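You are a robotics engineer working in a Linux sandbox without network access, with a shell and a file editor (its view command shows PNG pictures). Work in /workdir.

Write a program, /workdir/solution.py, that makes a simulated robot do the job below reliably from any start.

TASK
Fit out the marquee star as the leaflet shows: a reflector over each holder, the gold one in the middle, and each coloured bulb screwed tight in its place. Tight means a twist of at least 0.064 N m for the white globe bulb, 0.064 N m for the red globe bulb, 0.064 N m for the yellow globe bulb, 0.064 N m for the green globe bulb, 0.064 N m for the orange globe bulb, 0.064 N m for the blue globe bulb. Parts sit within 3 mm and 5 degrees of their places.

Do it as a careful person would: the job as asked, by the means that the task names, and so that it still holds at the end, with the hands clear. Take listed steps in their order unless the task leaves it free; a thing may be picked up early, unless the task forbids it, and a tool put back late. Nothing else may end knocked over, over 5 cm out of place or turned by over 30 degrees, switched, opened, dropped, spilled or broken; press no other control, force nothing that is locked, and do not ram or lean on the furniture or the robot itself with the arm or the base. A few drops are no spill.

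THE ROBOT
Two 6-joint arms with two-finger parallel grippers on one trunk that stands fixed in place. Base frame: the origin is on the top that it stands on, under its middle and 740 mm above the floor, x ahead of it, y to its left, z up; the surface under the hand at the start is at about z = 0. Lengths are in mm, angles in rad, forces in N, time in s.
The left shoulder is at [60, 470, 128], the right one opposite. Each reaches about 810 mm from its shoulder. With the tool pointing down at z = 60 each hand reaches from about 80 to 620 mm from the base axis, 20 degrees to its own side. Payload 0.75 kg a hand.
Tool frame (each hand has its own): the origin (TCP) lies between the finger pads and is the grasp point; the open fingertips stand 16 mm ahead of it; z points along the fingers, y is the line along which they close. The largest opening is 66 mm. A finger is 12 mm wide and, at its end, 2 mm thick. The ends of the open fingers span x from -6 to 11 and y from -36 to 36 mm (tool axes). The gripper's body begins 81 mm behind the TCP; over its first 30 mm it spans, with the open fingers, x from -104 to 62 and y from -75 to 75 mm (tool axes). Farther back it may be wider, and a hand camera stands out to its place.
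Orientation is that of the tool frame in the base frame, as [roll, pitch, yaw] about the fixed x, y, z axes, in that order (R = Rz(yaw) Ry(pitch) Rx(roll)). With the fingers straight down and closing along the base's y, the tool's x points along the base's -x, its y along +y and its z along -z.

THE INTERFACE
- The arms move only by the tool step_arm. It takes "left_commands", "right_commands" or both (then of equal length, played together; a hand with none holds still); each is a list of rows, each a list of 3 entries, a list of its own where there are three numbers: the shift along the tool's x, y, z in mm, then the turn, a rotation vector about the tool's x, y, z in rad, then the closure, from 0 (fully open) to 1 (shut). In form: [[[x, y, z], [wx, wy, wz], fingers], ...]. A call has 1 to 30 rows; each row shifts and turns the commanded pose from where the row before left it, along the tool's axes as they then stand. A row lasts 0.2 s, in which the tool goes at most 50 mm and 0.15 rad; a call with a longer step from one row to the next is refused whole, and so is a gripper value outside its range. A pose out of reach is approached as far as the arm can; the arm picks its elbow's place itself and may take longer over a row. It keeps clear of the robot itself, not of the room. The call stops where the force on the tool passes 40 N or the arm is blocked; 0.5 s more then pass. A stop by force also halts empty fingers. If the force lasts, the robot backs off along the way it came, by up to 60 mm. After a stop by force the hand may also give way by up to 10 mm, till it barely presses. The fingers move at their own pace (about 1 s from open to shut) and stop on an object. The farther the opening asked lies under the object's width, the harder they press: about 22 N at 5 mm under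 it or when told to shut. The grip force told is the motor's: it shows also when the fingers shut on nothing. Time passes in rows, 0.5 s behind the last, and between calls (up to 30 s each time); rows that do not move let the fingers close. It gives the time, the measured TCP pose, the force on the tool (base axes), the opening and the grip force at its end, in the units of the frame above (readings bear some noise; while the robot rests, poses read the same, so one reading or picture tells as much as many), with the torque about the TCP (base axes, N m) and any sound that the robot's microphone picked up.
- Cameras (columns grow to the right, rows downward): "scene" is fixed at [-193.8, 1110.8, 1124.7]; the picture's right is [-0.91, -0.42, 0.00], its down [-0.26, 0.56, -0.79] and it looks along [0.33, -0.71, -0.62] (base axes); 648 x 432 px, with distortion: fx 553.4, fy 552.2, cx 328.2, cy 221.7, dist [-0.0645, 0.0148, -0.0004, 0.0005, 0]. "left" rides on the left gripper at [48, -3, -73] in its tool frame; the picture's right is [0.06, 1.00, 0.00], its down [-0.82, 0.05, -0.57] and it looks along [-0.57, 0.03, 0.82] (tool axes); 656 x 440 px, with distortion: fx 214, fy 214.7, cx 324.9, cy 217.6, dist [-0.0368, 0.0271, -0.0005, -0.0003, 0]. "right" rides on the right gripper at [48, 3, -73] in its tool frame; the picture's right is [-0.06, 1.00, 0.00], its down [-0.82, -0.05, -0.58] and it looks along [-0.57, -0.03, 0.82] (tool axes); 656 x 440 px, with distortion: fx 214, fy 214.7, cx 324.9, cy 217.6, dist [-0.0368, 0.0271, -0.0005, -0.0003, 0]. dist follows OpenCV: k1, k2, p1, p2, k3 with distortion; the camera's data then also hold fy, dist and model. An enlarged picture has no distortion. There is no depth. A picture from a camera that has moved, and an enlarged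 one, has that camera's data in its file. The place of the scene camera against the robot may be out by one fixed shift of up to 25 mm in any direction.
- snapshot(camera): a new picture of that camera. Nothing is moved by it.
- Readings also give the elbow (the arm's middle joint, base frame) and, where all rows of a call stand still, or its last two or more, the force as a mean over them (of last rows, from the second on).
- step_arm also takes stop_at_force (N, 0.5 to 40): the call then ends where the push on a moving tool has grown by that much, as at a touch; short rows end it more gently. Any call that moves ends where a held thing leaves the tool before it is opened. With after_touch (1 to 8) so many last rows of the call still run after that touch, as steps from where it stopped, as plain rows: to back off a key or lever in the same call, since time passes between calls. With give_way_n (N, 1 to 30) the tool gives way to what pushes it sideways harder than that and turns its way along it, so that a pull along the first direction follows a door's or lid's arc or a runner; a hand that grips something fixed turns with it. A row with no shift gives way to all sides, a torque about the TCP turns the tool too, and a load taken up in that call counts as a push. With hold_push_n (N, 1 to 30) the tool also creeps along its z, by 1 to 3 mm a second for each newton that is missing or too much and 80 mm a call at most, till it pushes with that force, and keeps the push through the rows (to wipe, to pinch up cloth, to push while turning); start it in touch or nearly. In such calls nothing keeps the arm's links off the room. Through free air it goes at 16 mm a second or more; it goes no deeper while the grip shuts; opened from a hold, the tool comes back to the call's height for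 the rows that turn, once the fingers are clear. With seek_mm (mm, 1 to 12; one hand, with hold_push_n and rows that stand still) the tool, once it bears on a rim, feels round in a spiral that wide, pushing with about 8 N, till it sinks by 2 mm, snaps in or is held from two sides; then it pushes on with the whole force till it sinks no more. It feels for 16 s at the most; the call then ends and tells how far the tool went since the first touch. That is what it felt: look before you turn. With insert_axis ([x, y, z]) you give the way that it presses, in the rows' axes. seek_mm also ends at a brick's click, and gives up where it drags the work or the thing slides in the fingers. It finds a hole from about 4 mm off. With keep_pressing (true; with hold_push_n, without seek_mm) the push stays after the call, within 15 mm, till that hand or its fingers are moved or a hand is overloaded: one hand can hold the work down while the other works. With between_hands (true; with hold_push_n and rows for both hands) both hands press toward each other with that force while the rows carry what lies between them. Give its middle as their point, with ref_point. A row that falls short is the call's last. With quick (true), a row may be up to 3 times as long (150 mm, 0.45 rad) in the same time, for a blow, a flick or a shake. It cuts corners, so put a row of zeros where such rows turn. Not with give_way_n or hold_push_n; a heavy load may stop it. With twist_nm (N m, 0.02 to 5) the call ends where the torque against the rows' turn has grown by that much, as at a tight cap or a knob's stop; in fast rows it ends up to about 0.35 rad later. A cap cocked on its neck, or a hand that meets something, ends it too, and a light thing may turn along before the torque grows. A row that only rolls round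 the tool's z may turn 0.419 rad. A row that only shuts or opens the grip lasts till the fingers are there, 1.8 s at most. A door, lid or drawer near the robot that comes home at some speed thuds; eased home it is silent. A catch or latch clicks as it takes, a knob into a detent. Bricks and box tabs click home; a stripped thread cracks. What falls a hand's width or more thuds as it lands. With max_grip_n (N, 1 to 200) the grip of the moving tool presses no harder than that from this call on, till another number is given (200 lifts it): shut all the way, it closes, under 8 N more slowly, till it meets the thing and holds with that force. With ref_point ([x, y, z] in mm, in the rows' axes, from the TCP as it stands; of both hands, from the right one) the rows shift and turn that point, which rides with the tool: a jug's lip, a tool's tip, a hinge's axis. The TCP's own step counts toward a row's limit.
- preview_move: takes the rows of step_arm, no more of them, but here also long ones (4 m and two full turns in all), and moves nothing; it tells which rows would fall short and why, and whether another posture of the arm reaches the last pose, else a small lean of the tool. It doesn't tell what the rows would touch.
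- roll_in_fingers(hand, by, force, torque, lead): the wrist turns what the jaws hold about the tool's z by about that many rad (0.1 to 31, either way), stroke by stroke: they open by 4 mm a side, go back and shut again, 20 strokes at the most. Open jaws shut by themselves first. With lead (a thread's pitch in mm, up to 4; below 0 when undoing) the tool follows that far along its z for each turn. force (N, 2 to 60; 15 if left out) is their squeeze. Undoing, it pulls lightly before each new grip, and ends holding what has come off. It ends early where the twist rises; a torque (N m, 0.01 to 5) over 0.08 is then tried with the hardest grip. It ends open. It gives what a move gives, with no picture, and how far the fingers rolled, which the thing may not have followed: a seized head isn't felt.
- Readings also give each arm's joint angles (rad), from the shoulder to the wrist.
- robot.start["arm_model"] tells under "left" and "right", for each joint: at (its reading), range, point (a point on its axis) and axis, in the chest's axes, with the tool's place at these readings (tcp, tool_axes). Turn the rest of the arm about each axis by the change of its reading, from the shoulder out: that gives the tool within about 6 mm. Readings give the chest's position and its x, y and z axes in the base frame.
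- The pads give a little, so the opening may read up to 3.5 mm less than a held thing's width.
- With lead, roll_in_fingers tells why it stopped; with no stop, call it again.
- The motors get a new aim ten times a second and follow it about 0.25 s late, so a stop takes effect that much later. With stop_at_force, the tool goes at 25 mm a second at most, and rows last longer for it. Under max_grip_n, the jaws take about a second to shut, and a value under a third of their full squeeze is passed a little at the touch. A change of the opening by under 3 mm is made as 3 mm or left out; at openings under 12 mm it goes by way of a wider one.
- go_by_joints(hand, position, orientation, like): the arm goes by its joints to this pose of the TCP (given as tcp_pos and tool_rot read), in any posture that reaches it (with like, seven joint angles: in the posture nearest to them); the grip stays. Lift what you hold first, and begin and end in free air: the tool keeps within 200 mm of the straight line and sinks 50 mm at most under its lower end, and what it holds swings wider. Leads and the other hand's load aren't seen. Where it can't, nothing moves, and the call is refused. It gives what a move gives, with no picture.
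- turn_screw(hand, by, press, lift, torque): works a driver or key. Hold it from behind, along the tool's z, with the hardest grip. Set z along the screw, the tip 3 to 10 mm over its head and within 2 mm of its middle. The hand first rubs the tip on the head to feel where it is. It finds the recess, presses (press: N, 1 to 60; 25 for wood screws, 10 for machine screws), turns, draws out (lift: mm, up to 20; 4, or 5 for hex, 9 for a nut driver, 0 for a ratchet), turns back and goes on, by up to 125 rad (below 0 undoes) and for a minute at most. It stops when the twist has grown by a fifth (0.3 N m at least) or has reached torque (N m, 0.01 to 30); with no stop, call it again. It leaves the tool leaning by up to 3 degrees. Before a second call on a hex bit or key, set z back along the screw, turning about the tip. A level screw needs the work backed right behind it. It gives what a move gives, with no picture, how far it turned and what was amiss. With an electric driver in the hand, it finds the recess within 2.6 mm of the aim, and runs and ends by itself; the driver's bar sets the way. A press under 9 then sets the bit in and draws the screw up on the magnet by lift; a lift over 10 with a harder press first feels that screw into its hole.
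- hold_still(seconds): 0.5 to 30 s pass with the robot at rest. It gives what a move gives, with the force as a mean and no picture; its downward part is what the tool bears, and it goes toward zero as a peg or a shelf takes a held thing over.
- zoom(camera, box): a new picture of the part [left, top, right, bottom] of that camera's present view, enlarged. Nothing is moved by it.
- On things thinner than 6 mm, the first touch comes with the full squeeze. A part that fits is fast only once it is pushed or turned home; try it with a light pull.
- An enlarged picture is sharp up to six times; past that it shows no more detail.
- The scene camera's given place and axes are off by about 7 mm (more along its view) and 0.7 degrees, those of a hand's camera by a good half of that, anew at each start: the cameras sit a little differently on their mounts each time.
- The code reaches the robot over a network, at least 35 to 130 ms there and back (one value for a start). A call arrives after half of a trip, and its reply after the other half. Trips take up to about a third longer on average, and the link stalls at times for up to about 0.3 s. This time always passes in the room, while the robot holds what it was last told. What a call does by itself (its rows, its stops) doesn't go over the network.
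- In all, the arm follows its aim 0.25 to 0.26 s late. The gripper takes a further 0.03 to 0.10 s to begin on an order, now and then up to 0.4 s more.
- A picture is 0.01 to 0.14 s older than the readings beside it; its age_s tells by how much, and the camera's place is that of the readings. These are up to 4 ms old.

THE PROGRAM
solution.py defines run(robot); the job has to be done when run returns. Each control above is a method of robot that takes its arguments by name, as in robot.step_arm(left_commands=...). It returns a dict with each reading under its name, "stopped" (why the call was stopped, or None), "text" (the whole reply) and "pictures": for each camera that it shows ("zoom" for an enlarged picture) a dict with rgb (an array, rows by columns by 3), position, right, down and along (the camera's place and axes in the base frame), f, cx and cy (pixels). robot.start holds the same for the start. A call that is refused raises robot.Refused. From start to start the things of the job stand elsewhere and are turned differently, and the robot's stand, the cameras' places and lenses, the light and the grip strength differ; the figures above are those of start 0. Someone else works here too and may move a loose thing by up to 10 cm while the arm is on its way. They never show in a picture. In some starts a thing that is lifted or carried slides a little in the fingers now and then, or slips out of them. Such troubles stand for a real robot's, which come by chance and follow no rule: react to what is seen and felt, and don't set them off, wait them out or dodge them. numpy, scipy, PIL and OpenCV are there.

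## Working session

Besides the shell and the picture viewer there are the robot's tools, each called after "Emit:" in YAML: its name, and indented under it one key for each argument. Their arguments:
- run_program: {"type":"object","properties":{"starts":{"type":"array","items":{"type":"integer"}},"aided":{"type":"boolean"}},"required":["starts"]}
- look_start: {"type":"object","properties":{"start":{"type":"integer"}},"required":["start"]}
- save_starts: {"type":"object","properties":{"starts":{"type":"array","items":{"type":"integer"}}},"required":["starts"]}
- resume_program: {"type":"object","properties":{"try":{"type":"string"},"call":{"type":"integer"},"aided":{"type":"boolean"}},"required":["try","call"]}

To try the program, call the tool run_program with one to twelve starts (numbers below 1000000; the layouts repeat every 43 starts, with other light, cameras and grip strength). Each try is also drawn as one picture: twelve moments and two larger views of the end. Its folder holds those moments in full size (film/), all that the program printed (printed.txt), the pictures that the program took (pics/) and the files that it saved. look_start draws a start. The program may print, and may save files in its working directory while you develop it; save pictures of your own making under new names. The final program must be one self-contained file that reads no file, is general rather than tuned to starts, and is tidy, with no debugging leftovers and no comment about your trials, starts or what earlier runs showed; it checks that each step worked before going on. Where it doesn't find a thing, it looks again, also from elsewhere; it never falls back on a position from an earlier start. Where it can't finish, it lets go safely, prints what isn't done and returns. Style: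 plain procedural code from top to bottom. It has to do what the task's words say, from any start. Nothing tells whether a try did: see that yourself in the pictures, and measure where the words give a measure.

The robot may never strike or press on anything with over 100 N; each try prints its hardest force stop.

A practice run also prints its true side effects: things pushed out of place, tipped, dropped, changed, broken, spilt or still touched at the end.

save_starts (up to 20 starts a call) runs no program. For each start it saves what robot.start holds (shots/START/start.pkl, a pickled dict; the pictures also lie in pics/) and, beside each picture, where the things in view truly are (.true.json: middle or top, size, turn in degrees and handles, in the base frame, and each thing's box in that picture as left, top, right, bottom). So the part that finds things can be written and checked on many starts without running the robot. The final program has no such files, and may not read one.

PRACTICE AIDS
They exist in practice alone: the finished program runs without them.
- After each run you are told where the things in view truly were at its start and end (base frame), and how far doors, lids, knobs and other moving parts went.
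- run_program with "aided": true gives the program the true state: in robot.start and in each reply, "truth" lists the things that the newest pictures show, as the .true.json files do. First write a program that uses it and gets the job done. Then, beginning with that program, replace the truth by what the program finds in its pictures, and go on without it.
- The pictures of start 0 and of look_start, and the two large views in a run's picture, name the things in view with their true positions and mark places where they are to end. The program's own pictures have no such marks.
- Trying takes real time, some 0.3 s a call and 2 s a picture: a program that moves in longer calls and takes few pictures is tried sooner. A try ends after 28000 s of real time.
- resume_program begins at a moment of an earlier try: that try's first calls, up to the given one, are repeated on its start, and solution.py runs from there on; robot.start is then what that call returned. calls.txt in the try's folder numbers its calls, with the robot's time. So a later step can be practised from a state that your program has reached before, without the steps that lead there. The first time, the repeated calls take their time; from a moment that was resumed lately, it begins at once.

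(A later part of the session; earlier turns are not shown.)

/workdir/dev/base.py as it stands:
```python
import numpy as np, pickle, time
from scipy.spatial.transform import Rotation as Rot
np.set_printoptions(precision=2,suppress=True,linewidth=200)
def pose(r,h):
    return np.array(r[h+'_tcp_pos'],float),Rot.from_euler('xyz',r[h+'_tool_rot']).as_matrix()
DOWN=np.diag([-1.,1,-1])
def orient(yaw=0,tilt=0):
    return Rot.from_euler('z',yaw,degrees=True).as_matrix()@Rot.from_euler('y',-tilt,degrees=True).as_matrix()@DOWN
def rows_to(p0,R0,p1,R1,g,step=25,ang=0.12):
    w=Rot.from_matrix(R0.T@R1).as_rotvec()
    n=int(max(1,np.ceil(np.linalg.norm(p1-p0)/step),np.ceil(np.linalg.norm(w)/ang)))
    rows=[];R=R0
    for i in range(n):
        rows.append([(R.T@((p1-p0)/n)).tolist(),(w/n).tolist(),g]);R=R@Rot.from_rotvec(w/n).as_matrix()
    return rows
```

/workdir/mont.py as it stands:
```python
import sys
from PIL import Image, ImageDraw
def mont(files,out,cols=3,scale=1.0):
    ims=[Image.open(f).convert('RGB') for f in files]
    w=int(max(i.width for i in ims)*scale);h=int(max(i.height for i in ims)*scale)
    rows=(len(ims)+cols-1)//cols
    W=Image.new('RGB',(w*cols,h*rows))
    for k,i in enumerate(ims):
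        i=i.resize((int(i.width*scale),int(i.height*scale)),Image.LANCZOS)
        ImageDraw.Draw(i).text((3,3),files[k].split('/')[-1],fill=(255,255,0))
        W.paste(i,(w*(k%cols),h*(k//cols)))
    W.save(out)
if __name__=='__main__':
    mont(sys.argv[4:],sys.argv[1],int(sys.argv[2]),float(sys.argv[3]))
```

View /workdir/pics/m.png

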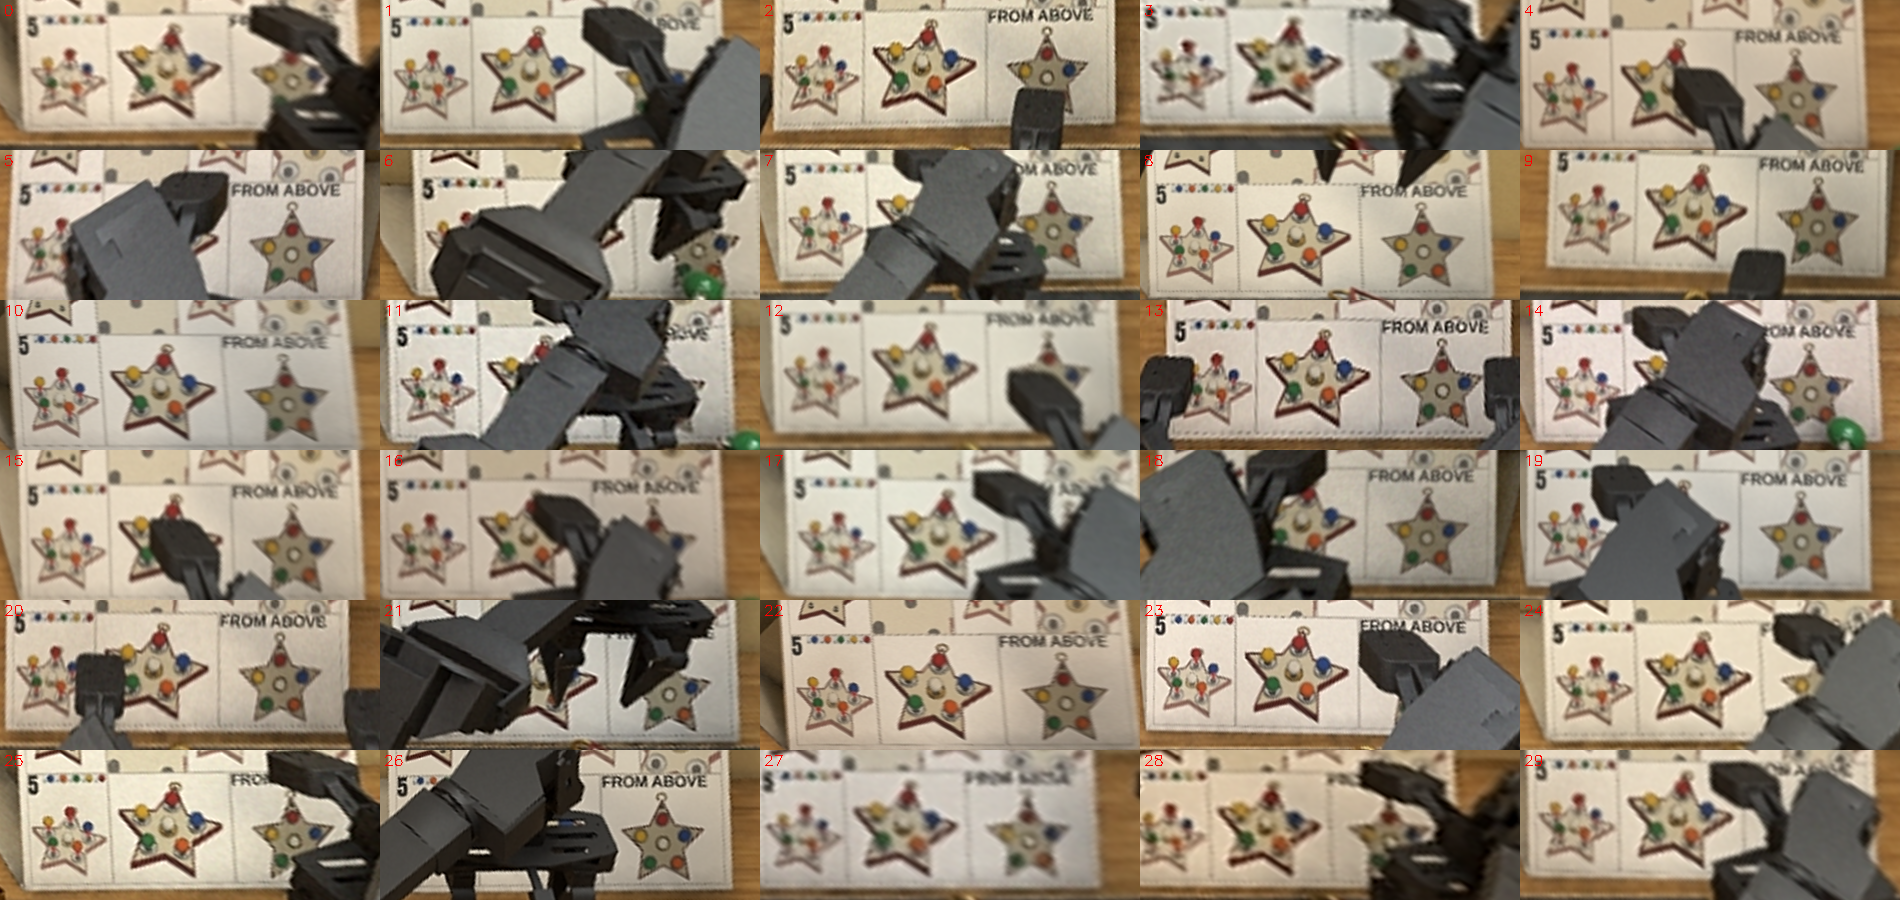

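```bash
cd /workdir; d=$(ls -d runs/* | tail -1); ls $d $d/pics | head -30; cut -c1-230 $d/printed.txt | sed 's/array//g'
```

```text
runs/005_start0:
calls.txt
film
film.png
pics
printed.txt
solution.py

runs/005_start0/pics:
000_left.json
000_left.png
000_right.json
000_right.png
000_scene.json
000_scene.png
go t 2.0 [ 329.3 -199.6  166.5] (([-0.7,  0.4,  6.5]), ([ 0.38, -0.5 , -0.09])) [0.4, 2.5, 2.6] [0.787, 0.086, 0.0, 1.672, -0.002, 1.374, 0.091] [] None
time: 2.0
left_tcp_pos: [337.6, 108.7, 229.5]
left_tool_rot: [3.131, -0.007, 3.14]
left_ft_force: [1.2, -2.0, 1.2]
left_torque: [0.05, 0.09, 0.04]
left_grip_width: 66.0
left_grasp_force: 0.0
left_joint angles: [0.916, 0.358, 0.0, 1.075, -0.002, 1.721, 0.915]
left_elbow: [158.0, 342.0, 388.0]
right_tcp_pos: [329.3, -199.6, 166.5]
right_tool_rot: [-3.141, 0.011, -2.445]
right_ft_force: [0.4, 2.5, 2.6]
right_torque: [-0.08, 0.12, -0.03]
right_grip_width: 66.0
right_grasp_force: 0.0
right_joint angles: [0.787, 0.086, 0.0, 1.672, -0.002, 1.374, 0.091]
right_elbow: [119.9, -410.0, 422.0]
right joints allow a turn about the tool's z of: [2.967, -3.142]
chest position: [-0.1, 0.1, 127.8]
chest axes: [[1.0, 0.0, 0.0], [0.0, 1.0, 0.0], [0.0, 0.0, 1.0]] 1.3645963668823242
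zero t 3.2 [ 329.6 -199.7  165.4] (([-0.4,  0.3,  5.4]), ([ 0.45, -0.59, -0.09])) [-0.8, 1.6, 3.1] [0.787, 0.086, 0.0, 1.676, -0.002, 1.37, 0.089] [] None
zero t 4.5 [ 329.5 -199.9  165. ] (([-0.5,  0.1,  5. ]), ([ 0.38, -0.5 , -0.09])) [0.6, 0.5, 2.6] [0.787, 0.086, 0.0, 1.676, -0.002, 1.37, 0.089] [] None
zero t 5.7 [ 329.4 -200.2  164.6] (([-0.6, -0.2,  4.6]), ([ 0.38, -0.5 , -0.09])) [0.1, 0.8, 2.2] [0.787, 0.087, 0.0, 1.677, -0.002, 1.37, 0.089] [] None
[1, 0, 0] t 6.5 [ 329.9 -200.6  164.1] (([-1.6, -0.6,  4.1]), ([ 0.36, -0.37,  0.03])) [-1.7, -1.7, 0.1] [0.785, 0.087, 0.0, 1.677, -0.002, 1.37, 0.087] [] None
[1, 0, 0] t 7.3 [ 330.3 -200.4  162.8] (([-2.7, -0.4,  2.8]), ([ 0.17, -0.23, -0.03])) [-2.7, -2.5, -1.1] [0.784, 0.093, 0.0, 1.677, -0.002, 1.37, 0.087] [] None
[1, 0, 0] t 8.1 [ 331.5 -201.5  161.8] (([-3. , -1.5,  1.8]), ([ 0.04, -0.19, -0.09])) [-4.7, -5.0, -2.7] [0.78, 0.094, 0.0, 1.677, -0.002, 1.37, 0.082] [] None
[1, 0, 0] t 8.9 [ 332.9 -201.2  161.1] (([-3.1, -1.2,  1.1]), ([ 0.  , -0.15, -0.09])) [-5.5, -5.2, -1.9] [0.778, 0.099, 0.0, 1.674, -0.002, 1.37, 0.08] [] None
[1, 0, 0] t 9.7 [ 334.6 -201.4  161.2] (([-2.9, -1.4,  1.2]), ([ 0.  , -0.15, -0.09])) [-4.8, -5.0, -2.9] [0.775, 0.103, 0.0, 1.669, -0.002, 1.37, 0.079] [] None
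[1, 0, 0] t 10.5 [ 336.4 -200.9  161.3] (([-2.6, -0.9,  1.3]), ([ 0.14, -0.11, -0.09])) [-4.5, -3.7, -2.4] [0.773, 0.106, 0.0, 1.662, -0.002, 1.37, 0.075] [] None
[-1, 0, 0] t 11.3 [ 336.6 -200.8  161.4] (([-0.9, -0.8,  1.4]), ([ 0.14, -0.11, -0.09])) [-2.1, -1.5, 0.2] [0.771, 0.108, 0.0, 1.662, -0.002, 1.372, 0.075] [] None
[-1, 0, 0] t 12.2 [ 336.6 -200.8  161.4] (([ 0.6, -0.8,  1.4]), ([ 0.14, -0.11, -0.09])) [0.4, 0.9, -0.3] [0.771, 0.108, 0.0, 1.662, -0.002, 1.372, 0.075] [] None
[-1, 0, 0] t 13.0 [ 336.2 -200.3  161.3] (([ 1.7, -0.3,  1.3]), ([ 0.1 , -0.07, -0.09])) [2.1, 1.1, 1.6] [0.773, 0.108, 0.0, 1.662, -0.002, 1.372, 0.077] [] None
[-1, 0, 0] t 13.8 [ 335.2 -199.7  160.5] (([2.2, 0.3, 0.5]), ([-0.07, -0.06, -0.03])) [3.0, 2.8, 2.4] [0.777, 0.108, 0.0, 1.663, -0.002, 1.372, 0.079] [] None
[-1, 0, 0] t 14.6 [ 334.4 -200.   159.7] (([ 2.9,  0. , -0.3]), ([-0.14,  0.03, -0.03])) [3.5, 2.7, 1.5] [0.778, 0.108, 0.0, 1.665, -0.002, 1.372, 0.08] [] None
[-1, 0, 0] t 15.4 [ 332.5 -200.   158.2] (([ 2.5,  0. , -1.8]), ([-0.33,  0.25, -0.03])) [3.6, 4.4, 2.4] [0.782, 0.108, 0.0, 1.67, -0.002, 1.372, 0.082] [] None
[0, 1, 0] t 16.2 [ 331.  -198.9  158.2] (([ 1. , -0.4, -1.8]), ([-0.33,  0.25, -0.03])) [3.2, 2.3, 1.2] [0.785, 0.108, 0.0, 1.67, -0.002, 1.372, 0.087] [] None
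[0, 1, 0] t 17.1 [ 330.2 -197.8  157.9] (([ 0.2, -0.8, -2.1]), ([-0.33,  0.25, -0.03])) [-0.7, -2.0, 0.0] [0.789, 0.108, 0.0, 1.672, -0.002, 1.372, 0.091] [] None
[0, 1, 0] t 17.9 [ 329.4 -197.1  158.2] (([-0.6, -1.6, -1.8]), ([-0.33,  0.25, -0.03])) [-1.9, -1.9, -1.3] [0.792, 0.108, 0.0, 1.67, -0.002, 1.372, 0.093] [] None
[0, 1, 0] t 18.7 [ 329.1 -196.5  158.6] (([-0.9, -2.5, -1.4]), ([-0.33,  0.25, -0.03])) [-3.3, -3.2, -2.4] [0.794, 0.108, 0.0, 1.67, -0.002, 1.372, 0.096] [] None
[0, 1, 0] t 19.7 [ 329.2 -194.7  160. ] (([-0.8, -2.2,  0. ]), ([-0.14,  0.03,  0.03])) [-4.6, -5.3, -3.1] [0.798, 0.108, 0.0, 1.665, -0.002, 1.37, 0.099] [] None
[0, 1, 0] t 20.5 [ 330.4 -193.3  161.1] (([ 0.4, -2.3,  1.1]), ([ 0.14, -0.11,  0.03])) [-3.8, -6.6, -3.9] [0.798, 0.11, 0.0, 1.658, -0.002, 1.372, 0.099] [] None
[0, -1, 0] t 21.3 [ 330.5 -193.1  161.3] (([ 0.5, -0.6,  1.3]), ([ 0.14, -0.11,  0.03])) [-3.8, -4.2, -2.9] [0.798, 0.11, 0.0, 1.656, -0.002, 1.372, 0.099] [] None
[0, -1, 0] t 22.1 [ 330.5 -193.   161.3] (([0.5, 1. , 1.3]), ([ 0.14, -0.11,  0.03])) [-1.1, -1.8, -0.9] [0.798, 0.11, 0.0, 1.656, -0.002, 1.372, 0.099] [] None
[0, -1, 0] t 22.9 [ 330.5 -193.1  161.2] (([0.5, 2.4, 1.2]), ([ 0.14, -0.11,  0.03])) [2.0, 3.4, 2.7] [0.798, 0.11, 0.0, 1.656, -0.002, 1.372, 0.099] [] None
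[0, -1, 0] t 23.8 [ 330.6 -195.2  159.9] (([ 0.6,  1.8, -0.1]), ([-0.11, -0.01, -0.09])) [3.4, 2.4, 2.0] [0.794, 0.11, 0.0, 1.662, -0.002, 1.372, 0.096] [] None
[0, -1, 0] t 24.6 [ 330.4 -197.3  157.9] (([ 0.4,  1.2, -2.1]), ([-0.4 ,  0.34, -0.09])) [4.2, 2.8, 2.1] [0.791, 0.11, 0.0, 1.669, -0.002, 1.372, 0.093] [] None
[0, -1, 0] t 25.4 [ 330.7 -198.5  157.3] (([ 0.7,  1.5, -2.7]), ([-0.44,  0.38, -0.03])) [4.7, 4.4, 1.7] [0.787, 0.11, 0.0, 1.67, -0.002, 1.372, 0.089] [] None
[0, 0, 1] t 26.2 [ 330.7 -198.6  157.3] (([ 0.7,  1.4, -4.2]), ([-0.44,  0.38, -0.09])) [2.6, 3.2, 0.0] [0.787, 0.11, 0.0, 1.672, -0.002, 1.372, 0.089] [] None
[0, 0, 1] t 27.0 [ 330.6 -198.7  157.3] (([ 0.6,  1.3, -5.7]), ([-0.44,  0.38, -0.09])) [1.5, 2.3, -0.8] [0.787, 0.11, 0.0, 1.672, -0.002, 1.372, 0.089] [] None
[0, 0, 1] t 27.9 [ 329.6 -199.5  157.4] (([-0.4,  0.5, -7.1]), ([-0.73,  0.73, -0.09])) [0.9, 1.0, -2.0] [0.787, 0.11, 0.0, 1.672, 0.0, 1.379, 0.089] [] None
[0, 0, 1] t 28.7 [ 329.  -199.9  157.6] (([-1. ,  0.1, -8.4]), ([-0.93,  0.79, -0.09])) [0.5, 0.2, -2.6] [0.787, 0.11, 0.0, 1.672, 0.0, 1.382, 0.089] [] None
[0, 0, 1] t 29.5 [ 328.6 -200.7  158.4] (([-1.4, -0.7, -9.1]), ([-1.08,  0.97, -0.09])) [-1.0, -2.1, -4.2] [0.787, 0.108, 0.0, 1.669, 0.0, 1.389, 0.089] [] None
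[0, 0, 1] t 30.3 [ 328.5 -201.   159.2] (([-1.5, -1. , -9.8]), ([-1.11,  1.01, -0.09])) [-0.2, -0.4, -4.1] [0.787, 0.108, 0.0, 1.667, 0.0, 1.395, 0.089] [] None
[0, 0, -1] t 31.1 [ 328.7 -200.9  159.6] (([-1.3, -0.9, -7.9]), ([-1.11,  1.01, -0.09])) [-0.2, -0.3, -2.0] [0.787, 0.108, 0.0, 1.667, 0.0, 1.395, 0.089] [] None
[0, 0, -1] t 31.9 [ 329.2 -200.3  159.8] (([-0.8, -0.3, -6.2]), ([-0.93,  0.79, -0.09])) [1.5, 1.6, -0.4] [0.787, 0.108, 0.0, 1.667, 0.0, 1.389, 0.089] [] None
[0, 0, -1] t 32.7 [ 329.6 -199.9  159.8] (([-0.4,  0.1, -4.7]), ([-0.73,  0.73, -0.09])) [2.0, 1.9, 0.1] [0.787, 0.108, 0.0, 1.667, 0.0, 1.388, 0.089] [] None
[0, 0, -1] t 33.5 [ 330.3 -199.2  159.7] (([ 0.3,  0.8, -3.3]), ([-0.51,  0.47, -0.09])) [3.9, 4.2, 1.6] [0.787, 0.108, 0.0, 1.667, 0.0, 1.381, 0.089] [] None
[0, 0, -1] t 34.3 [ 330.4 -199.   159.1] (([ 0.4,  1. , -2.4]), ([-0.47,  0.42, -0.09])) [4.1, 4.1, 2.3] [0.787, 0.108, 0.0, 1.669, 0.0, 1.377, 0.089] [] None
[0, 0, -1] t 35.3 [ 330.5 -198.7  158.1] (([ 0.5,  1.3, -1.9]), ([-0.4 ,  0.34, -0.09])) [3.3, 4.0, 2.6] [0.787, 0.106, 0.0, 1.672, 0.0, 1.372, 0.089] [] None
hold t 38.9 [ 330.1 -199.1  157.6] (([ 0.1,  0.9, -2.4]), ([-0.4 ,  0.34, -0.09])) [3.1, 2.9, 1.3] [0.787, 0.106, 0.0, 1.674, 0.0, 1.37, 0.089] [] None
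right hand would fall short: row 10, 11, 12 (row 10: the arm is stretched; short by 18.0 mm and 0.0 rad; no clear posture reaches the last pose from here; it does with the tool turned by [0.332, -0.401, 0.0] rad about the base axe
27.403296947479248
```

```bash
cd /workdir; cat >> dev/base.py <<'E'
CMD={}
LOG=[]
GRIP={'left':0,'right':0}
def go(robot,h,p,R,g=None,step=30,ang=0.14,**kw):
    if h not in CMD: CMD[h]=pose(robot.start,h)
    if g is not None: GRIP[h]=g
    p=np.array(p,float)
    rows=rows_to(*CMD[h],p,R,GRIP[h],step,ang)
    for i in range(0,len(rows),30):
        r=robot.step_arm(**{h+'_commands':rows[i:i+30]},**kw)
    CMD[h]=(p,R)
    if r['stopped']: print('STOP',r['stopped'])
    LOG.append(('go',h,p,R,{k:v for k,v in r.items() if k!='pictures'}))
    return r
def shot(robot,cam,box=None,tag=''):
    r=robot.snapshot(camera=cam) if box is None else robot.zoom(camera=cam,box=box)
    LOG.append(('pic',cam,box,tag,r))
    return r
def dump(robot):
    pickle.dump((robot.start,LOG),open('log.pkl','wb'))
E
cat dev/base.py > solution.py; cat >> solution.py <<'E'
def run(robot):
    t=time.time()
    go(robot,'left',[250,300,220],orient(-40,0))
    for h,s in (('right',1),('left',-1)):
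        c=-47
        for p,y,tl in [([400,c,200],0,0),([420,c-20*s,150],30*s,0),([380,c-s*10,110],50*s,0),([370,c,100],50*s,20),([370,c,100],50*s,40),([330,c-40*s,130],90*s,0),([300,c-40*s,130],140*s,0),([360,c-60*s,130],-40*s,0),([330,c-60*s,130],-90*s,10),([380,c-70*s,110],50*s,-15),([330,c-20*s,280],0,-15),([330,c-120*s,220],70*s,15),([250,c,180],10*s,15),([380,c+40*s,120],55*s,35)]:
            p=np.array(p,float)
            if h=='left': p[1]+=60
            r=go(robot,h,p,orient(y,tl))
            print(h,p,y,tl,pose(r,h)[0]-p,r[h+'_joint angles'])
            r=shot(robot,h)
            if (y,tl)==(50*s,0):
                shot(robot,h,[225,60,425,194]);shot(robot,h,[225,150,425,284])
            if (y,tl)==(50*s,40):
                shot(robot,'scene')
        go(robot,h,[300,-s*150,220],orient(40*s,0))
        go(robot,h,[250,-s*300,220],orient(40*s,0))
    dump(robot)
    print(time.time()-t)
E
```

```text
(no output)
```

Emit:
run_program:
  starts: [8,2]

```text
start 8: the program ran to its end; ended at 80 s after 67 calls; force stops 0; side effects: none; picture: runs/006_start8/film.png
truly, at the start (base frame, mm): gold reflector middle [374.0, 273.0, 20.0], turned -90.0 degrees; silver reflector middle [469.0, 273.0, 20.0], turned -90.0 degrees; silver reflector middle [279.0, 168.0, 20.0], turned -90.0 degrees; silver reflector middle [355.0, 146.0, 20.0], turned 1.0 degrees; silver reflector middle [469.0, 168.0, 20.0], turned -90.0 degrees; silver reflector middle [279.0, 273.0, 20.0], turned -90.0 degrees; white globe bulb middle [407.0, -445.0, 20.0], turned -149.0 degrees; red globe bulb middle [374.0, -262.0, 42.0], turned -90.0 degrees; yellow globe bulb middle [500.0, -413.0, 28.0], turned -110.0 degrees; green globe bulb middle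 [469.0, -262.0, 42.0], turned -90.0 degrees; orange globe bulb middle [279.0, -262.0, 42.0], turned -90.0 degrees; blue globe bulb middle [306.0, -452.0, 20.0], turned 90.0 degrees; marquee star middle [376.0, -47.0, 32.0], turned -90.0 degrees; black project board middle [374.0, -47.0, 13.0], turned -90.0 degrees; marquee star leaflet middle [644.0, -47.0, 133.0], turned -90.0 degrees; blue t-shirt middle [353.0, 485.0, 46.0], its own corners (two of the hem, then the upper outer ends) [[310.0, 386.0, 2.0], [328.0, 418.0, 1.0], [392.0, 388.0, 30.0], [378.0, 389.0, 4.0]], the middle of its top edge [374.0, 543.0, 79.0], 12% lying open
truly, at the end (base frame, mm): gold reflector middle [374.0, 273.0, 20.0], turned -90.0 degrees; silver reflector middle [469.0, 273.0, 20.0], turned -90.0 degrees; silver reflector middle [279.0, 168.0, 20.0], turned -90.0 degrees; silver reflector middle [355.0, 146.0, 20.0], turned 1.0 degrees; silver reflector middle [469.0, 168.0, 20.0], turned -90.0 degrees; silver reflector middle [279.0, 273.0, 20.0], turned -90.0 degrees; white globe bulb middle [407.0, -445.0, 20.0], turned -149.0 degrees; red globe bulb middle [374.0, -262.0, 42.0], turned -90.0 degrees; yellow globe bulb middle [500.0, -413.0, 28.0], turned -110.0 degrees; green globe bulb middle [469.0, -262.0, 42.0], turned -90.0 degrees; orange globe bulb middle [279.0, -262.0, 42.0], turned -90.0 degrees; blue globe bulb middle [306.0, -452.0, 20.0], turned 90.0 degrees; blue t-shirt middle [353.0, 485.0, 46.0], its own corners (two of the hem, then the upper outer ends) [[310.0, 386.0, 2.0], [328.0, 418.0, 1.0], [392.0, 388.0, 30.0], [378.0, 389.0, 4.0]], the middle of its top edge [374.0, 543.0, 79.0], 12% lying open; black project board middle [374.0, -47.0, 13.0],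 turned -90.0 degrees; marquee star middle [376.0, -47.0, 32.0], turned -90.0 degrees
[ -1.5  -3.6 -14.6] [0.911, 0.641, 0.0, 1.058, -0.002, 1.473, 0.044]
right [370. -47. 100.] 50 20 [ -1.8  -3.6 -11.3] [0.948, 0.417, 0.0, 1.492, -0.033, 0.92, 0.091]
right [370. -47. 100.] 50 40 [ -1.4  -3.9 -10.5] [0.96, 0.278, 0.0, 1.833, -0.164, 0.368, 0.22]
right [330. -87. 130.] 90 0 [-3.  -5.   2.2] [0.955, 0.379, 0.0, 1.368, 0.0, 1.388, -0.611]
right [300. -87. 130.] 140 0 [-0.7 -3.1 -8.5] [1.011, 0.36, 0.0, 1.435, -0.003, 1.372, -1.421]
right [ 360. -107.  130.] -40 0 [-5.4 -3.8  2.3] [0.883, 0.387, 0.0, 1.354, 0.0, 1.396, 1.574]
right [ 330. -107.  130.] -90 10 [-2.8 -4.   2.1] [0.974, 0.428, 0.0, 1.302, -0.096, 1.552, 2.552]
right [ 380. -117.  110.] 50 -15 [-5.4 -2.7  2.8] [0.841, 0.627, 0.0, 1.047, -0.007, 1.731, -0.03]
right [330. -67. 280.] 0 -15 [  8.5  -9.8 -31.4] [0.883, 0.719, 0.0, 0.412, 0.211, 2.171, 0.826]
right [ 330. -167.  220.] 70 15 [ 23.2  -9.1 -38.4] [0.712, 0.072, 0.0, 1.658, 0.166, 1.229, -0.712]
right [250. -47. 180.] 10 15 [  3.  -29.3 -32.6] [1.206, 0.173, 0.0, 1.644, -0.22, 1.152, 0.935]
right [380.  -7. 120.] 55 35 [ -8.2  -7.1 -30.8] [0.934, 0.393, 0.0, 1.623, 0.199, 0.543, -0.333]
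left [400.  13. 200.] 0 0 [-13.6  25.7   8.1] [0.923, 0.855, 0.0, 0.274, -0.002, 1.991, 0.859]
left [420.  33. 150.] -30 0 [-12.8  22.1 -16.7] [0.874, 0.757, 0.0, 0.719, -0.002, 1.7, 0.293]
left [380.  23. 110.] -50 0 [-12.3  27.4 -13.6] [0.939, 0.642, 0.0, 1.051, 0.0, 1.473, 0.012]
left [370.  13. 100.] -50 20 [-12.7  27.6 -11.9] [0.972, 0.419, 0.0, 1.492, -0.021, 0.909, 0.051]
left [370.  13. 100.] -50 40 [-12.8  27.6  -9.6] [0.977, 0.279, 0.0, 1.829, -0.089, 0.358, 0.113]
left [330.  53. 130.] -90 0 [-11.3  31.    4.6] [0.981, 0.375, 0.0, 1.367, -0.002, 1.382, -0.642]
left [300.  53. 130.] -140 0 [-9.7 31.1 -8.9] [1.035, 0.358, 0.0, 1.44, -0.007, 1.363, -1.463]
left [360.  73. 130.] 40 0 [-11.1  30.    4.9] [0.904, 0.389, 0.0, 1.344, 0.002, 1.398, 1.538]
left [330.  73. 130.] 90 10 [-11.2  30.8   5.1] [1.002, 0.419, 0.0, 1.304, -0.103, 1.545, 2.519]
left [380.  83. 110.] -50 -15 [-11.7  26.2   4.4] [0.869, 0.632, 0.0, 1.03, -0.012, 1.731, -0.058]
left [330.  33. 280.] 0 -15 [  2.6  30.8 -30.9] [0.911, 0.7, 0.0, 0.44, 0.199, 2.112, 0.785]
left [330. 133. 220.] -70 15 [ 19.4  35.6 -39.3] [0.723, 0.08, 0.0, 1.653, 0.187, 1.225, -0.766]
left [250.  13. 180.] -10 15 [ -7.1  61.4 -28.6] [1.229, 0.15, 0.0, 1.663, -0.22, 1.136, 0.902]
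left [380. -27. 120.] -55 35 [-21.4  33.2 -27.7] [0.951, 0.386, 0.0, 1.625, 0.26, 0.548, -0.421]
79.71935701370239

start 2: the program ran to its end; ended at 75 s after 67 calls; force stops 0; side effects: none; picture: runs/006_start2/film.png
truly, at the start (base frame, mm): gold reflector middle [374.0, 273.0, 20.0], turned -90.0 degrees; silver reflector middle [469.0, 273.0, 20.0], turned -90.0 degrees; silver reflector middle [279.0, 168.0, 20.0], turned -90.0 degrees; silver reflector middle [374.0, 168.0, 20.0], turned -90.0 degrees; silver reflector middle [469.0, 168.0, 20.0], turned -90.0 degrees; silver reflector middle [204.0, 250.0, 15.0], turned 142.0 degrees; white globe bulb middle [378.0, -310.0, 31.0], turned 61.0 degrees; red globe bulb middle [374.0, -262.0, 42.0], turned -90.0 degrees; yellow globe bulb middle [525.0, -354.0, 30.0], turned -30.0 degrees; green globe bulb middle [469.0, -262.0, 42.0], turned -90.0 degrees; orange globe bulb middle [279.0, -262.0, 42.0], turned -90.0 degrees; blue globe bulb middle [308.0, -453.0, 20.0], turned 179.0 degrees; marquee star middle [376.0, -47.0, 32.0], turned -90.0 degrees; black project board middle [374.0, -47.0, 13.0], turned -90.0 degrees; marquee star leaflet middle [649.0, -18.0, 133.0], turned -89.0 degrees; blue t-shirt middle [353.0, 484.0, 46.0], its own corners (two of the hem, then the upper outer ends) [[311.0, 386.0, 2.0], [329.0, 418.0, 1.0], [392.0, 387.0, 30.0], [379.0, 388.0, 4.0]], the middle of its top edge [374.0, 543.0, 79.0], 12% lying open
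truly, at the end (base frame, mm): gold reflector middle [374.0, 273.0, 20.0], turned -90.0 degrees; silver reflector middle [469.0, 273.0, 20.0], turned -90.0 degrees; silver reflector middle [279.0, 168.0, 20.0], turned -90.0 degrees; silver reflector middle [374.0, 168.0, 20.0], turned -90.0 degrees; silver reflector middle [469.0, 168.0, 20.0], turned -90.0 degrees; silver reflector middle [204.0, 250.0, 15.0], turned 142.0 degrees; white globe bulb middle [378.0, -310.0, 31.0], turned 61.0 degrees; red globe bulb middle [374.0, -262.0, 42.0], turned -90.0 degrees; yellow globe bulb middle [525.0, -354.0, 30.0], turned -30.0 degrees; green globe bulb middle [469.0, -262.0, 42.0], turned -90.0 degrees; orange globe bulb middle [279.0, -262.0, 42.0], turned -90.0 degrees; blue globe bulb middle [308.0, -453.0, 20.0], turned 179.0 degrees; blue t-shirt middle [353.0, 484.0, 46.0], its own corners (two of the hem, then the upper outer ends) [[311.0, 386.0, 2.0], [329.0, 418.0, 1.0], [392.0, 387.0, 30.0], [379.0, 388.0, 4.0]], the middle of its top edge [374.0, 543.0, 79.0], 12% lying open; black project board middle [374.0, -47.0, 13.0], turned -90.0 degrees; marquee star middle [376.0, -47.0, 32.0], turned -90.0 degrees
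 110.] 50 0 [  2.9  -0.7 -13.5] [0.906, 0.658, 0.0, 1.021, 0.0, 1.487, 0.04]
right [370. -47. 100.] 50 20 [  1.1  -0.8 -10.7] [0.946, 0.426, 0.0, 1.475, -0.035, 0.923, 0.093]
right [370. -47. 100.] 50 40 [  1.2  -0.1 -10.9] [0.958, 0.291, 0.0, 1.812, -0.15, 0.379, 0.202]
right [330. -87. 130.] 90 0 [ 0.1 -1.4  1.3] [0.955, 0.393, 0.0, 1.351, 0.0, 1.389, -0.609]
right [300. -87. 130.] 140 0 [ 2.  -0.4 -9.3] [1.007, 0.374, 0.0, 1.417, -0.002, 1.375, -1.428]
right [ 360. -107.  130.] -40 0 [-3.2 -0.1  3.2] [0.885, 0.401, 0.0, 1.33, 0.002, 1.405, 1.569]
right [ 330. -107.  130.] -90 10 [-1.2 -0.8  1.8] [0.976, 0.436, 0.0, 1.288, -0.096, 1.552, 2.55]
right [ 380. -117.  110.] 50 -15 [-2.3  0.1  2.4] [0.841, 0.641, 0.0, 1.023, -0.009, 1.737, -0.026]
right [330. -67. 280.] 0 -15 [ 11.2 -14.1 -37.8] [0.878, 0.733, 0.0, 0.41, 0.197, 2.189, 0.766]
right [ 330. -167.  220.] 70 15 [ 31.   -8.5 -47.9] [0.691, 0.105, 0.0, 1.649, 0.188, 1.22, -0.785]
right [250. -47. 180.] 10 15 [  6.5 -31.8 -39.7] [1.194, 0.173, 0.0, 1.67, -0.215, 1.117, 0.885]
right [380.  -7. 120.] 55 35 [ -7.4  -5.8 -40.6] [0.922, 0.414, 0.0, 1.621, 0.272, 0.536, -0.445]
left [400.  13. 200.] 0 0 [-12.2  26.4   7.2] [0.922, 0.857, 0.0, 0.276, -0.002, 1.99, 0.86]
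left [420.  33. 150.] -30 0 [-12.1  22.4 -13.9] [0.873, 0.752, 0.0, 0.723, 0.002, 1.696, 0.295]
left [380.  23. 110.] -50 0 [-10.5  26.1 -12.3] [0.935, 0.649, 0.0, 1.031, 0.002, 1.484, 0.016]
left [370.  13. 100.] -50 20 [-11.1  26.5 -10.8] [0.97, 0.424, 0.0, 1.48, -0.024, 0.916, 0.056]
left [370.  13. 100.] -50 40 [-10.5  26.2  -9.9] [0.976, 0.286, 0.0, 1.819, -0.094, 0.367, 0.126]
left [330.  53. 130.] -90 0 [-10.2  30.5   4.4] [0.979, 0.382, 0.0, 1.356, 0.0, 1.389, -0.637]
left [300.  53. 130.] -140 0 [-8.2 31.  -8.9] [1.031, 0.358, 0.0, 1.438, -0.005, 1.36, -1.461]
left [360.  73. 130.] 40 0 [-10.7  27.4   4.1] [0.906, 0.394, 0.0, 1.339, 0.0, 1.395, 1.539]
left [330.  73. 130.] 90 10 [-8.6 29.6  3.8] [0.998, 0.431, 0.0, 1.29, -0.105, 1.55, 2.52]
left [380.  83. 110.] -50 -15 [-9.8 25.6  4.4] [0.867, 0.641, 0.0, 1.016, -0.014, 1.738, -0.059]
left [330.  33. 280.] 0 -15 [ -0.7  41.1 -33.6] [0.908, 0.735, 0.0, 0.389, 0.197, 2.203, 0.766]
left [330. 133. 220.] -70 15 [ 23.4  35.5 -42. ] [0.716, 0.096, 0.0, 1.641, 0.187, 1.23, -0.796]
left [250.  13. 180.] -10 15 [ -2.6  63.2 -33.1] [1.215, 0.155, 0.0, 1.672, -0.213, 1.122, 0.873]
left [380. -27. 120.] -55 35 [-19.2  32.4 -33.3] [0.946, 0.4, 0.0, 1.621, 0.274, 0.539, -0.454]
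78.70739030838013
```

```bash
cd /workdir; ls runs; d=$(ls -d runs/*start8 | tail -1); ls $d; cut -c1-230 $d/printed.txt | sed 's/array//g'; tail -1 runs/*/printed.txt | tail -8 | cut -c1-100; python3 mont.py pics/m.png 4 0.75 $(ls $d/pics/0*.png | tail -n +4 | head -16)
```

```text
002_start1
004_start2
005_start0
006_start2
006_start8
calls.txt
film
film.png
log.pkl
pics
printed.txt
solution.py
right [400. -47. 200.] 0 0 [-0.8 -3.   0.2] [0.892, 0.881, 0.0, 0.255, 0.0, 2.014, 0.888]
right [420. -67. 150.] 30 0 [ -2.4  -0.5 -15.3] [0.845, 0.735, 0.0, 0.757, 0.0, 1.679, 0.321]
right [380. -57. 110.] 50 0 [ -1.5  -3.6 -14.6] [0.911, 0.641, 0.0, 1.058, -0.002, 1.473, 0.044]
right [370. -47. 100.] 50 20 [ -1.8  -3.6 -11.3] [0.948, 0.417, 0.0, 1.492, -0.033, 0.92, 0.091]
right [370. -47. 100.] 50 40 [ -1.4  -3.9 -10.5] [0.96, 0.278, 0.0, 1.833, -0.164, 0.368, 0.22]
right [330. -87. 130.] 90 0 [-3.  -5.   2.2] [0.955, 0.379, 0.0, 1.368, 0.0, 1.388, -0.611]
right [300. -87. 130.] 140 0 [-0.7 -3.1 -8.5] [1.011, 0.36, 0.0, 1.435, -0.003, 1.372, -1.421]
right [ 360. -107.  130.] -40 0 [-5.4 -3.8  2.3] [0.883, 0.387, 0.0, 1.354, 0.0, 1.396, 1.574]
right [ 330. -107.  130.] -90 10 [-2.8 -4.   2.1] [0.974, 0.428, 0.0, 1.302, -0.096, 1.552, 2.552]
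right [ 380. -117.  110.] 50 -15 [-5.4 -2.7  2.8] [0.841, 0.627, 0.0, 1.047, -0.007, 1.731, -0.03]
right [330. -67. 280.] 0 -15 [  8.5  -9.8 -31.4] [0.883, 0.719, 0.0, 0.412, 0.211, 2.171, 0.826]
right [ 330. -167.  220.] 70 15 [ 23.2  -9.1 -38.4] [0.712, 0.072, 0.0, 1.658, 0.166, 1.229, -0.712]
right [250. -47. 180.] 10 15 [  3.  -29.3 -32.6] [1.206, 0.173, 0.0, 1.644, -0.22, 1.152, 0.935]
right [380.  -7. 120.] 55 35 [ -8.2  -7.1 -30.8] [0.934, 0.393, 0.0, 1.623, 0.199, 0.543, -0.333]
left [400.  13. 200.] 0 0 [-13.6  25.7   8.1] [0.923, 0.855, 0.0, 0.274, -0.002, 1.991, 0.859]
left [420.  33. 150.] -30 0 [-12.8  22.1 -16.7] [0.874, 0.757, 0.0, 0.719, -0.002, 1.7, 0.293]
left [380.  23. 110.] -50 0 [-12.3  27.4 -13.6] [0.939, 0.642, 0.0, 1.051, 0.0, 1.473, 0.012]
left [370.  13. 100.] -50 20 [-12.7  27.6 -11.9] [0.972, 0.419, 0.0, 1.492, -0.021, 0.909, 0.051]
left [370.  13. 100.] -50 40 [-12.8  27.6  -9.6] [0.977, 0.279, 0.0, 1.829, -0.089, 0.358, 0.113]
left [330.  53. 130.] -90 0 [-11.3  31.    4.6] [0.981, 0.375, 0.0, 1.367, -0.002, 1.382, -0.642]
left [300.  53. 130.] -140 0 [-9.7 31.1 -8.9] [1.035, 0.358, 0.0, 1.44, -0.007, 1.363, -1.463]
left [360.  73. 130.] 40 0 [-11.1  30.    4.9] [0.904, 0.389, 0.0, 1.344, 0.002, 1.398, 1.538]
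left [330.  73. 130.] 90 10 [-11.2  30.8   5.1] [1.002, 0.419, 0.0, 1.304, -0.103, 1.545, 2.519]
left [380.  83. 110.] -50 -15 [-11.7  26.2   4.4] [0.869, 0.632, 0.0, 1.03, -0.012, 1.731, -0.058]
left [330.  33. 280.] 0 -15 [  2.6  30.8 -30.9] [0.911, 0.7, 0.0, 0.44, 0.199, 2.112, 0.785]
left [330. 133. 220.] -70 15 [ 19.4  35.6 -39.3] [0.723, 0.08, 0.0, 1.653, 0.187, 1.225, -0.766]
left [250.  13. 180.] -10 15 [ -7.1  61.4 -28.6] [1.229, 0.15, 0.0, 1.663, -0.22, 1.136, 0.902]
left [380. -27. 120.] -55 35 [-21.4  33.2 -27.7] [0.951, 0.386, 0.0, 1.625, 0.26, 0.548, -0.421]
79.71935701370239tail: option used in invalid context -- 1
```

View /workdir/pics/m.png

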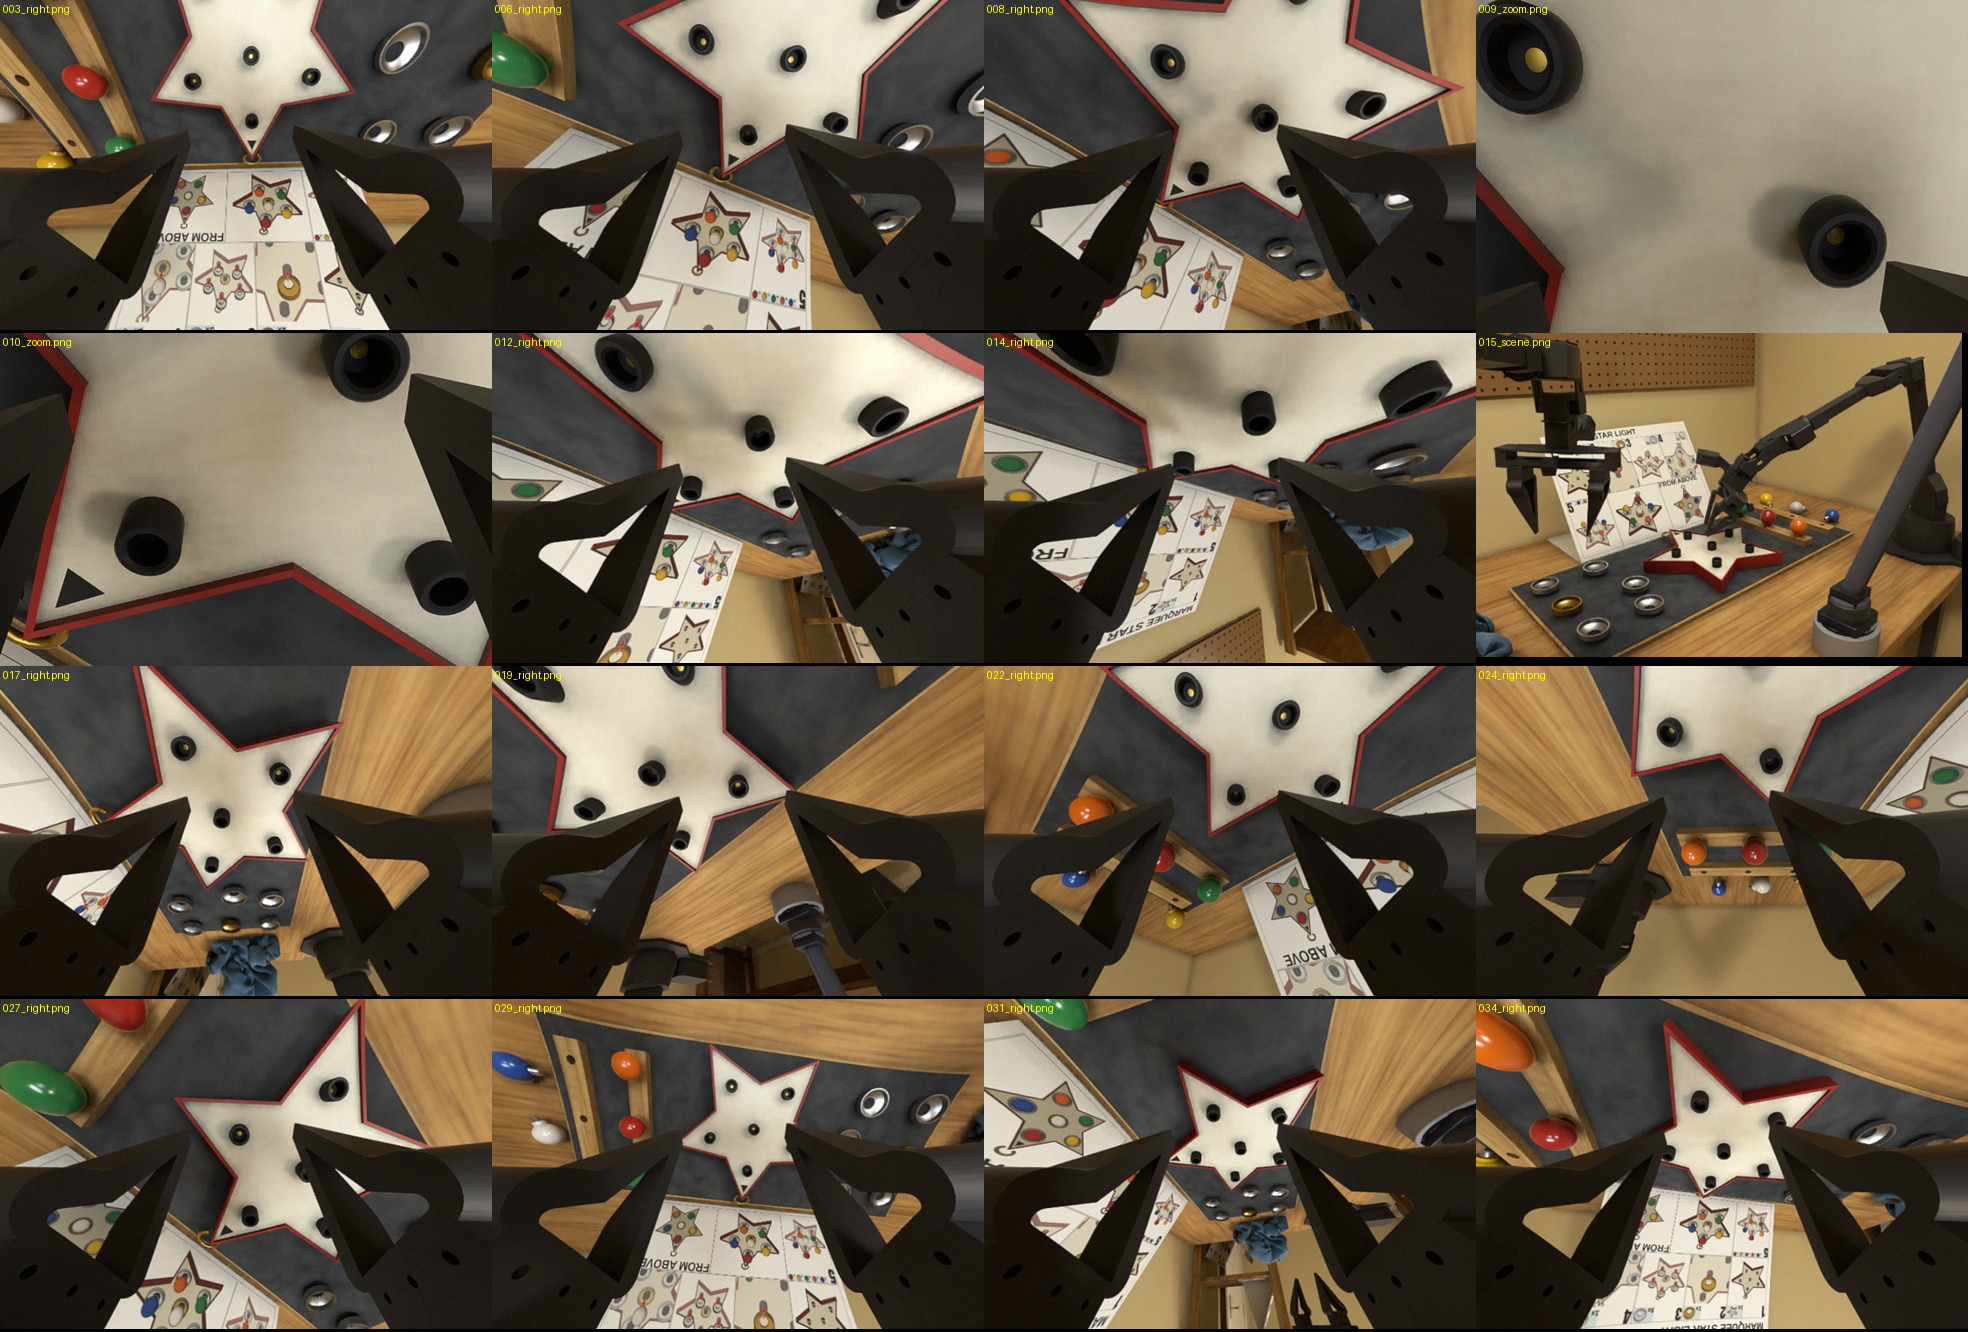

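```bash
cd /workdir; cat >> dev/base.py <<'E'
def jump(robot,h,p,R):
    r=robot.go_by_joints(hand=h,position=list(map(float,p)),orientation=Rot.from_matrix(R).as_euler('xyz').tolist())
    CMD[h]=(np.array(p,float),R)
    LOG.append(('jump',h,p,R,{k:v for k,v in r.items() if k!='pictures'}))
    return r
def zoom_at(robot,cam,P,half,last):
    p=last['pictures'][cam];d=np.array(P)-p['position'];z=d@p['along']
    u=p['f']*(d@p['right'])/z+p['cx'];v=p['f']*(d@p['down'])/z+p['cy']
    return shot(robot,cam,[int(max(0,u-half*1.5)),int(max(0,v-half)),int(min(648,u+half*1.5)),int(min(432,v+half))])
OUT=open('out.txt','w')
def say(*a): print(*a,file=OUT,flush=True)
E
cat dev/base.py > solution.py; cat >> solution.py <<'E'
def run(robot):
    t=time.time()
    for h,p,y,tl,P in [('right',[300,-440,90],0,0,[306,-452,20]),('right',[400,-440,90],0,0,[407,-445,20]),('right',[360,-275,110],20,35,[374,-262,42]),('right',[350,-370,80],0,0,[374,-367,26]),('right',[400,-300,220],0,-10,None),
                 ('left',[365,273,70],-20,0,[374,273,20]),('left',[270,273,60],-20,45,[279,273,20]),('left',[350,200,200],-20,0,None)]:
        r=jump(robot,h,p,orient(y,tl))
        say(h,p,y,tl,pose(r,h)[0]-p,r['time'],r[h+'_joint angles'],r['stopped'])
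        r=shot(robot,h)
        if P: zoom_at(robot,h,P,75,r)
    jump(robot,'right',[300,-120,200],orient(0,0))
    jump(robot,'left',[300,200,150],orient(-90,65))
    r=shot(robot,'left');zoom_at(robot,'left',[300,-120,270],75,r)
    jump(robot,'right',[300,-120,200],orient(90,0))
    zoom_at(robot,'left',[300,-120,270],75,r)
    for g in (0.25,0.42,0.7,1.0,0):
        r=go(robot,'right',*CMD['right'],g=g);say(g,r['right_grip_width'],r['time']);shot(robot,'right')
    dump(robot)
    say(time.time()-t)
E
```

```text
(no output)
```

Emit:
run_program:
  starts: [8]

```text
start 8: the program ran to its end; ended at 30 s after 38 calls; force stops 0; side effects: none; picture: runs/007_start8/film.png
truly, at the start (base frame, mm): gold reflector middle [374.0, 273.0, 20.0], turned -90.0 degrees; silver reflector middle [469.0, 273.0, 20.0], turned -90.0 degrees; silver reflector middle [279.0, 168.0, 20.0], turned -90.0 degrees; silver reflector middle [355.0, 146.0, 20.0], turned 1.0 degrees; silver reflector middle [469.0, 168.0, 20.0], turned -90.0 degrees; silver reflector middle [279.0, 273.0, 20.0], turned -90.0 degrees; white globe bulb middle [407.0, -445.0, 20.0], turned -149.0 degrees; red globe bulb middle [374.0, -262.0, 42.0], turned -90.0 degrees; yellow globe bulb middle [500.0, -413.0, 28.0], turned -110.0 degrees; green globe bulb middle [469.0, -262.0, 42.0], turned -90.0 degrees; orange globe bulb middle [279.0, -262.0, 42.0], turned -90.0 degrees; blue globe bulb middle [306.0, -452.0, 20.0], turned 90.0 degrees; marquee star middle [376.0, -47.0, 32.0], turned -90.0 degrees; black project board middle [374.0, -47.0, 13.0], turned -90.0 degrees; marquee star leaflet middle [644.0, -47.0, 133.0], turned -90.0 degrees; blue t-shirt middle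 [353.0, 485.0, 46.0], its own corners (two of the hem, then the upper outer ends) [[310.0, 386.0, 2.0], [328.0, 418.0, 1.0], [392.0, 388.0, 30.0], [378.0, 389.0, 4.0]], the middle of its top edge [374.0, 543.0, 79.0], 12% lying open
truly, at the end (base frame, mm): gold reflector middle [374.0, 273.0, 20.0], turned -90.0 degrees; silver reflector middle [469.0, 273.0, 20.0], turned -90.0 degrees; silver reflector middle [279.0, 168.0, 20.0], turned -90.0 degrees; silver reflector middle [355.0, 146.0, 20.0], turned 1.0 degrees; silver reflector middle [469.0, 168.0, 20.0], turned -90.0 degrees; silver reflector middle [279.0, 273.0, 20.0], turned -90.0 degrees; white globe bulb middle [407.0, -445.0, 20.0], turned -149.0 degrees; red globe bulb middle [374.0, -262.0, 42.0], turned -90.0 degrees; yellow globe bulb middle [500.0, -413.0, 28.0], turned -110.0 degrees; green globe bulb middle [469.0, -262.0, 42.0], turned -90.0 degrees; orange globe bulb middle [279.0, -262.0, 42.0], turned -90.0 degrees; blue globe bulb middle [306.0, -452.0, 20.0], turned 90.0 degrees; marquee star middle [376.0, -47.0, 32.0], turned -90.0 degrees; black project board middle [374.0, -47.0, 13.0], turned -90.0 degrees; blue t-shirt middle [353.0, 485.0, 46.0], its own corners (two of the hem, then the upper outer ends) [[310.0, 386.0, 2.0], [328.0, 418.0, 1.0], [392.0, 388.0, 30.0], [378.0, 389.0, 4.0]], the middle of its top edge [374.0, 543.0, 79.0], 12% lying open; marquee star leaflet middle [644.0, -47.0, 133.0], turned -90.0 degrees
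```

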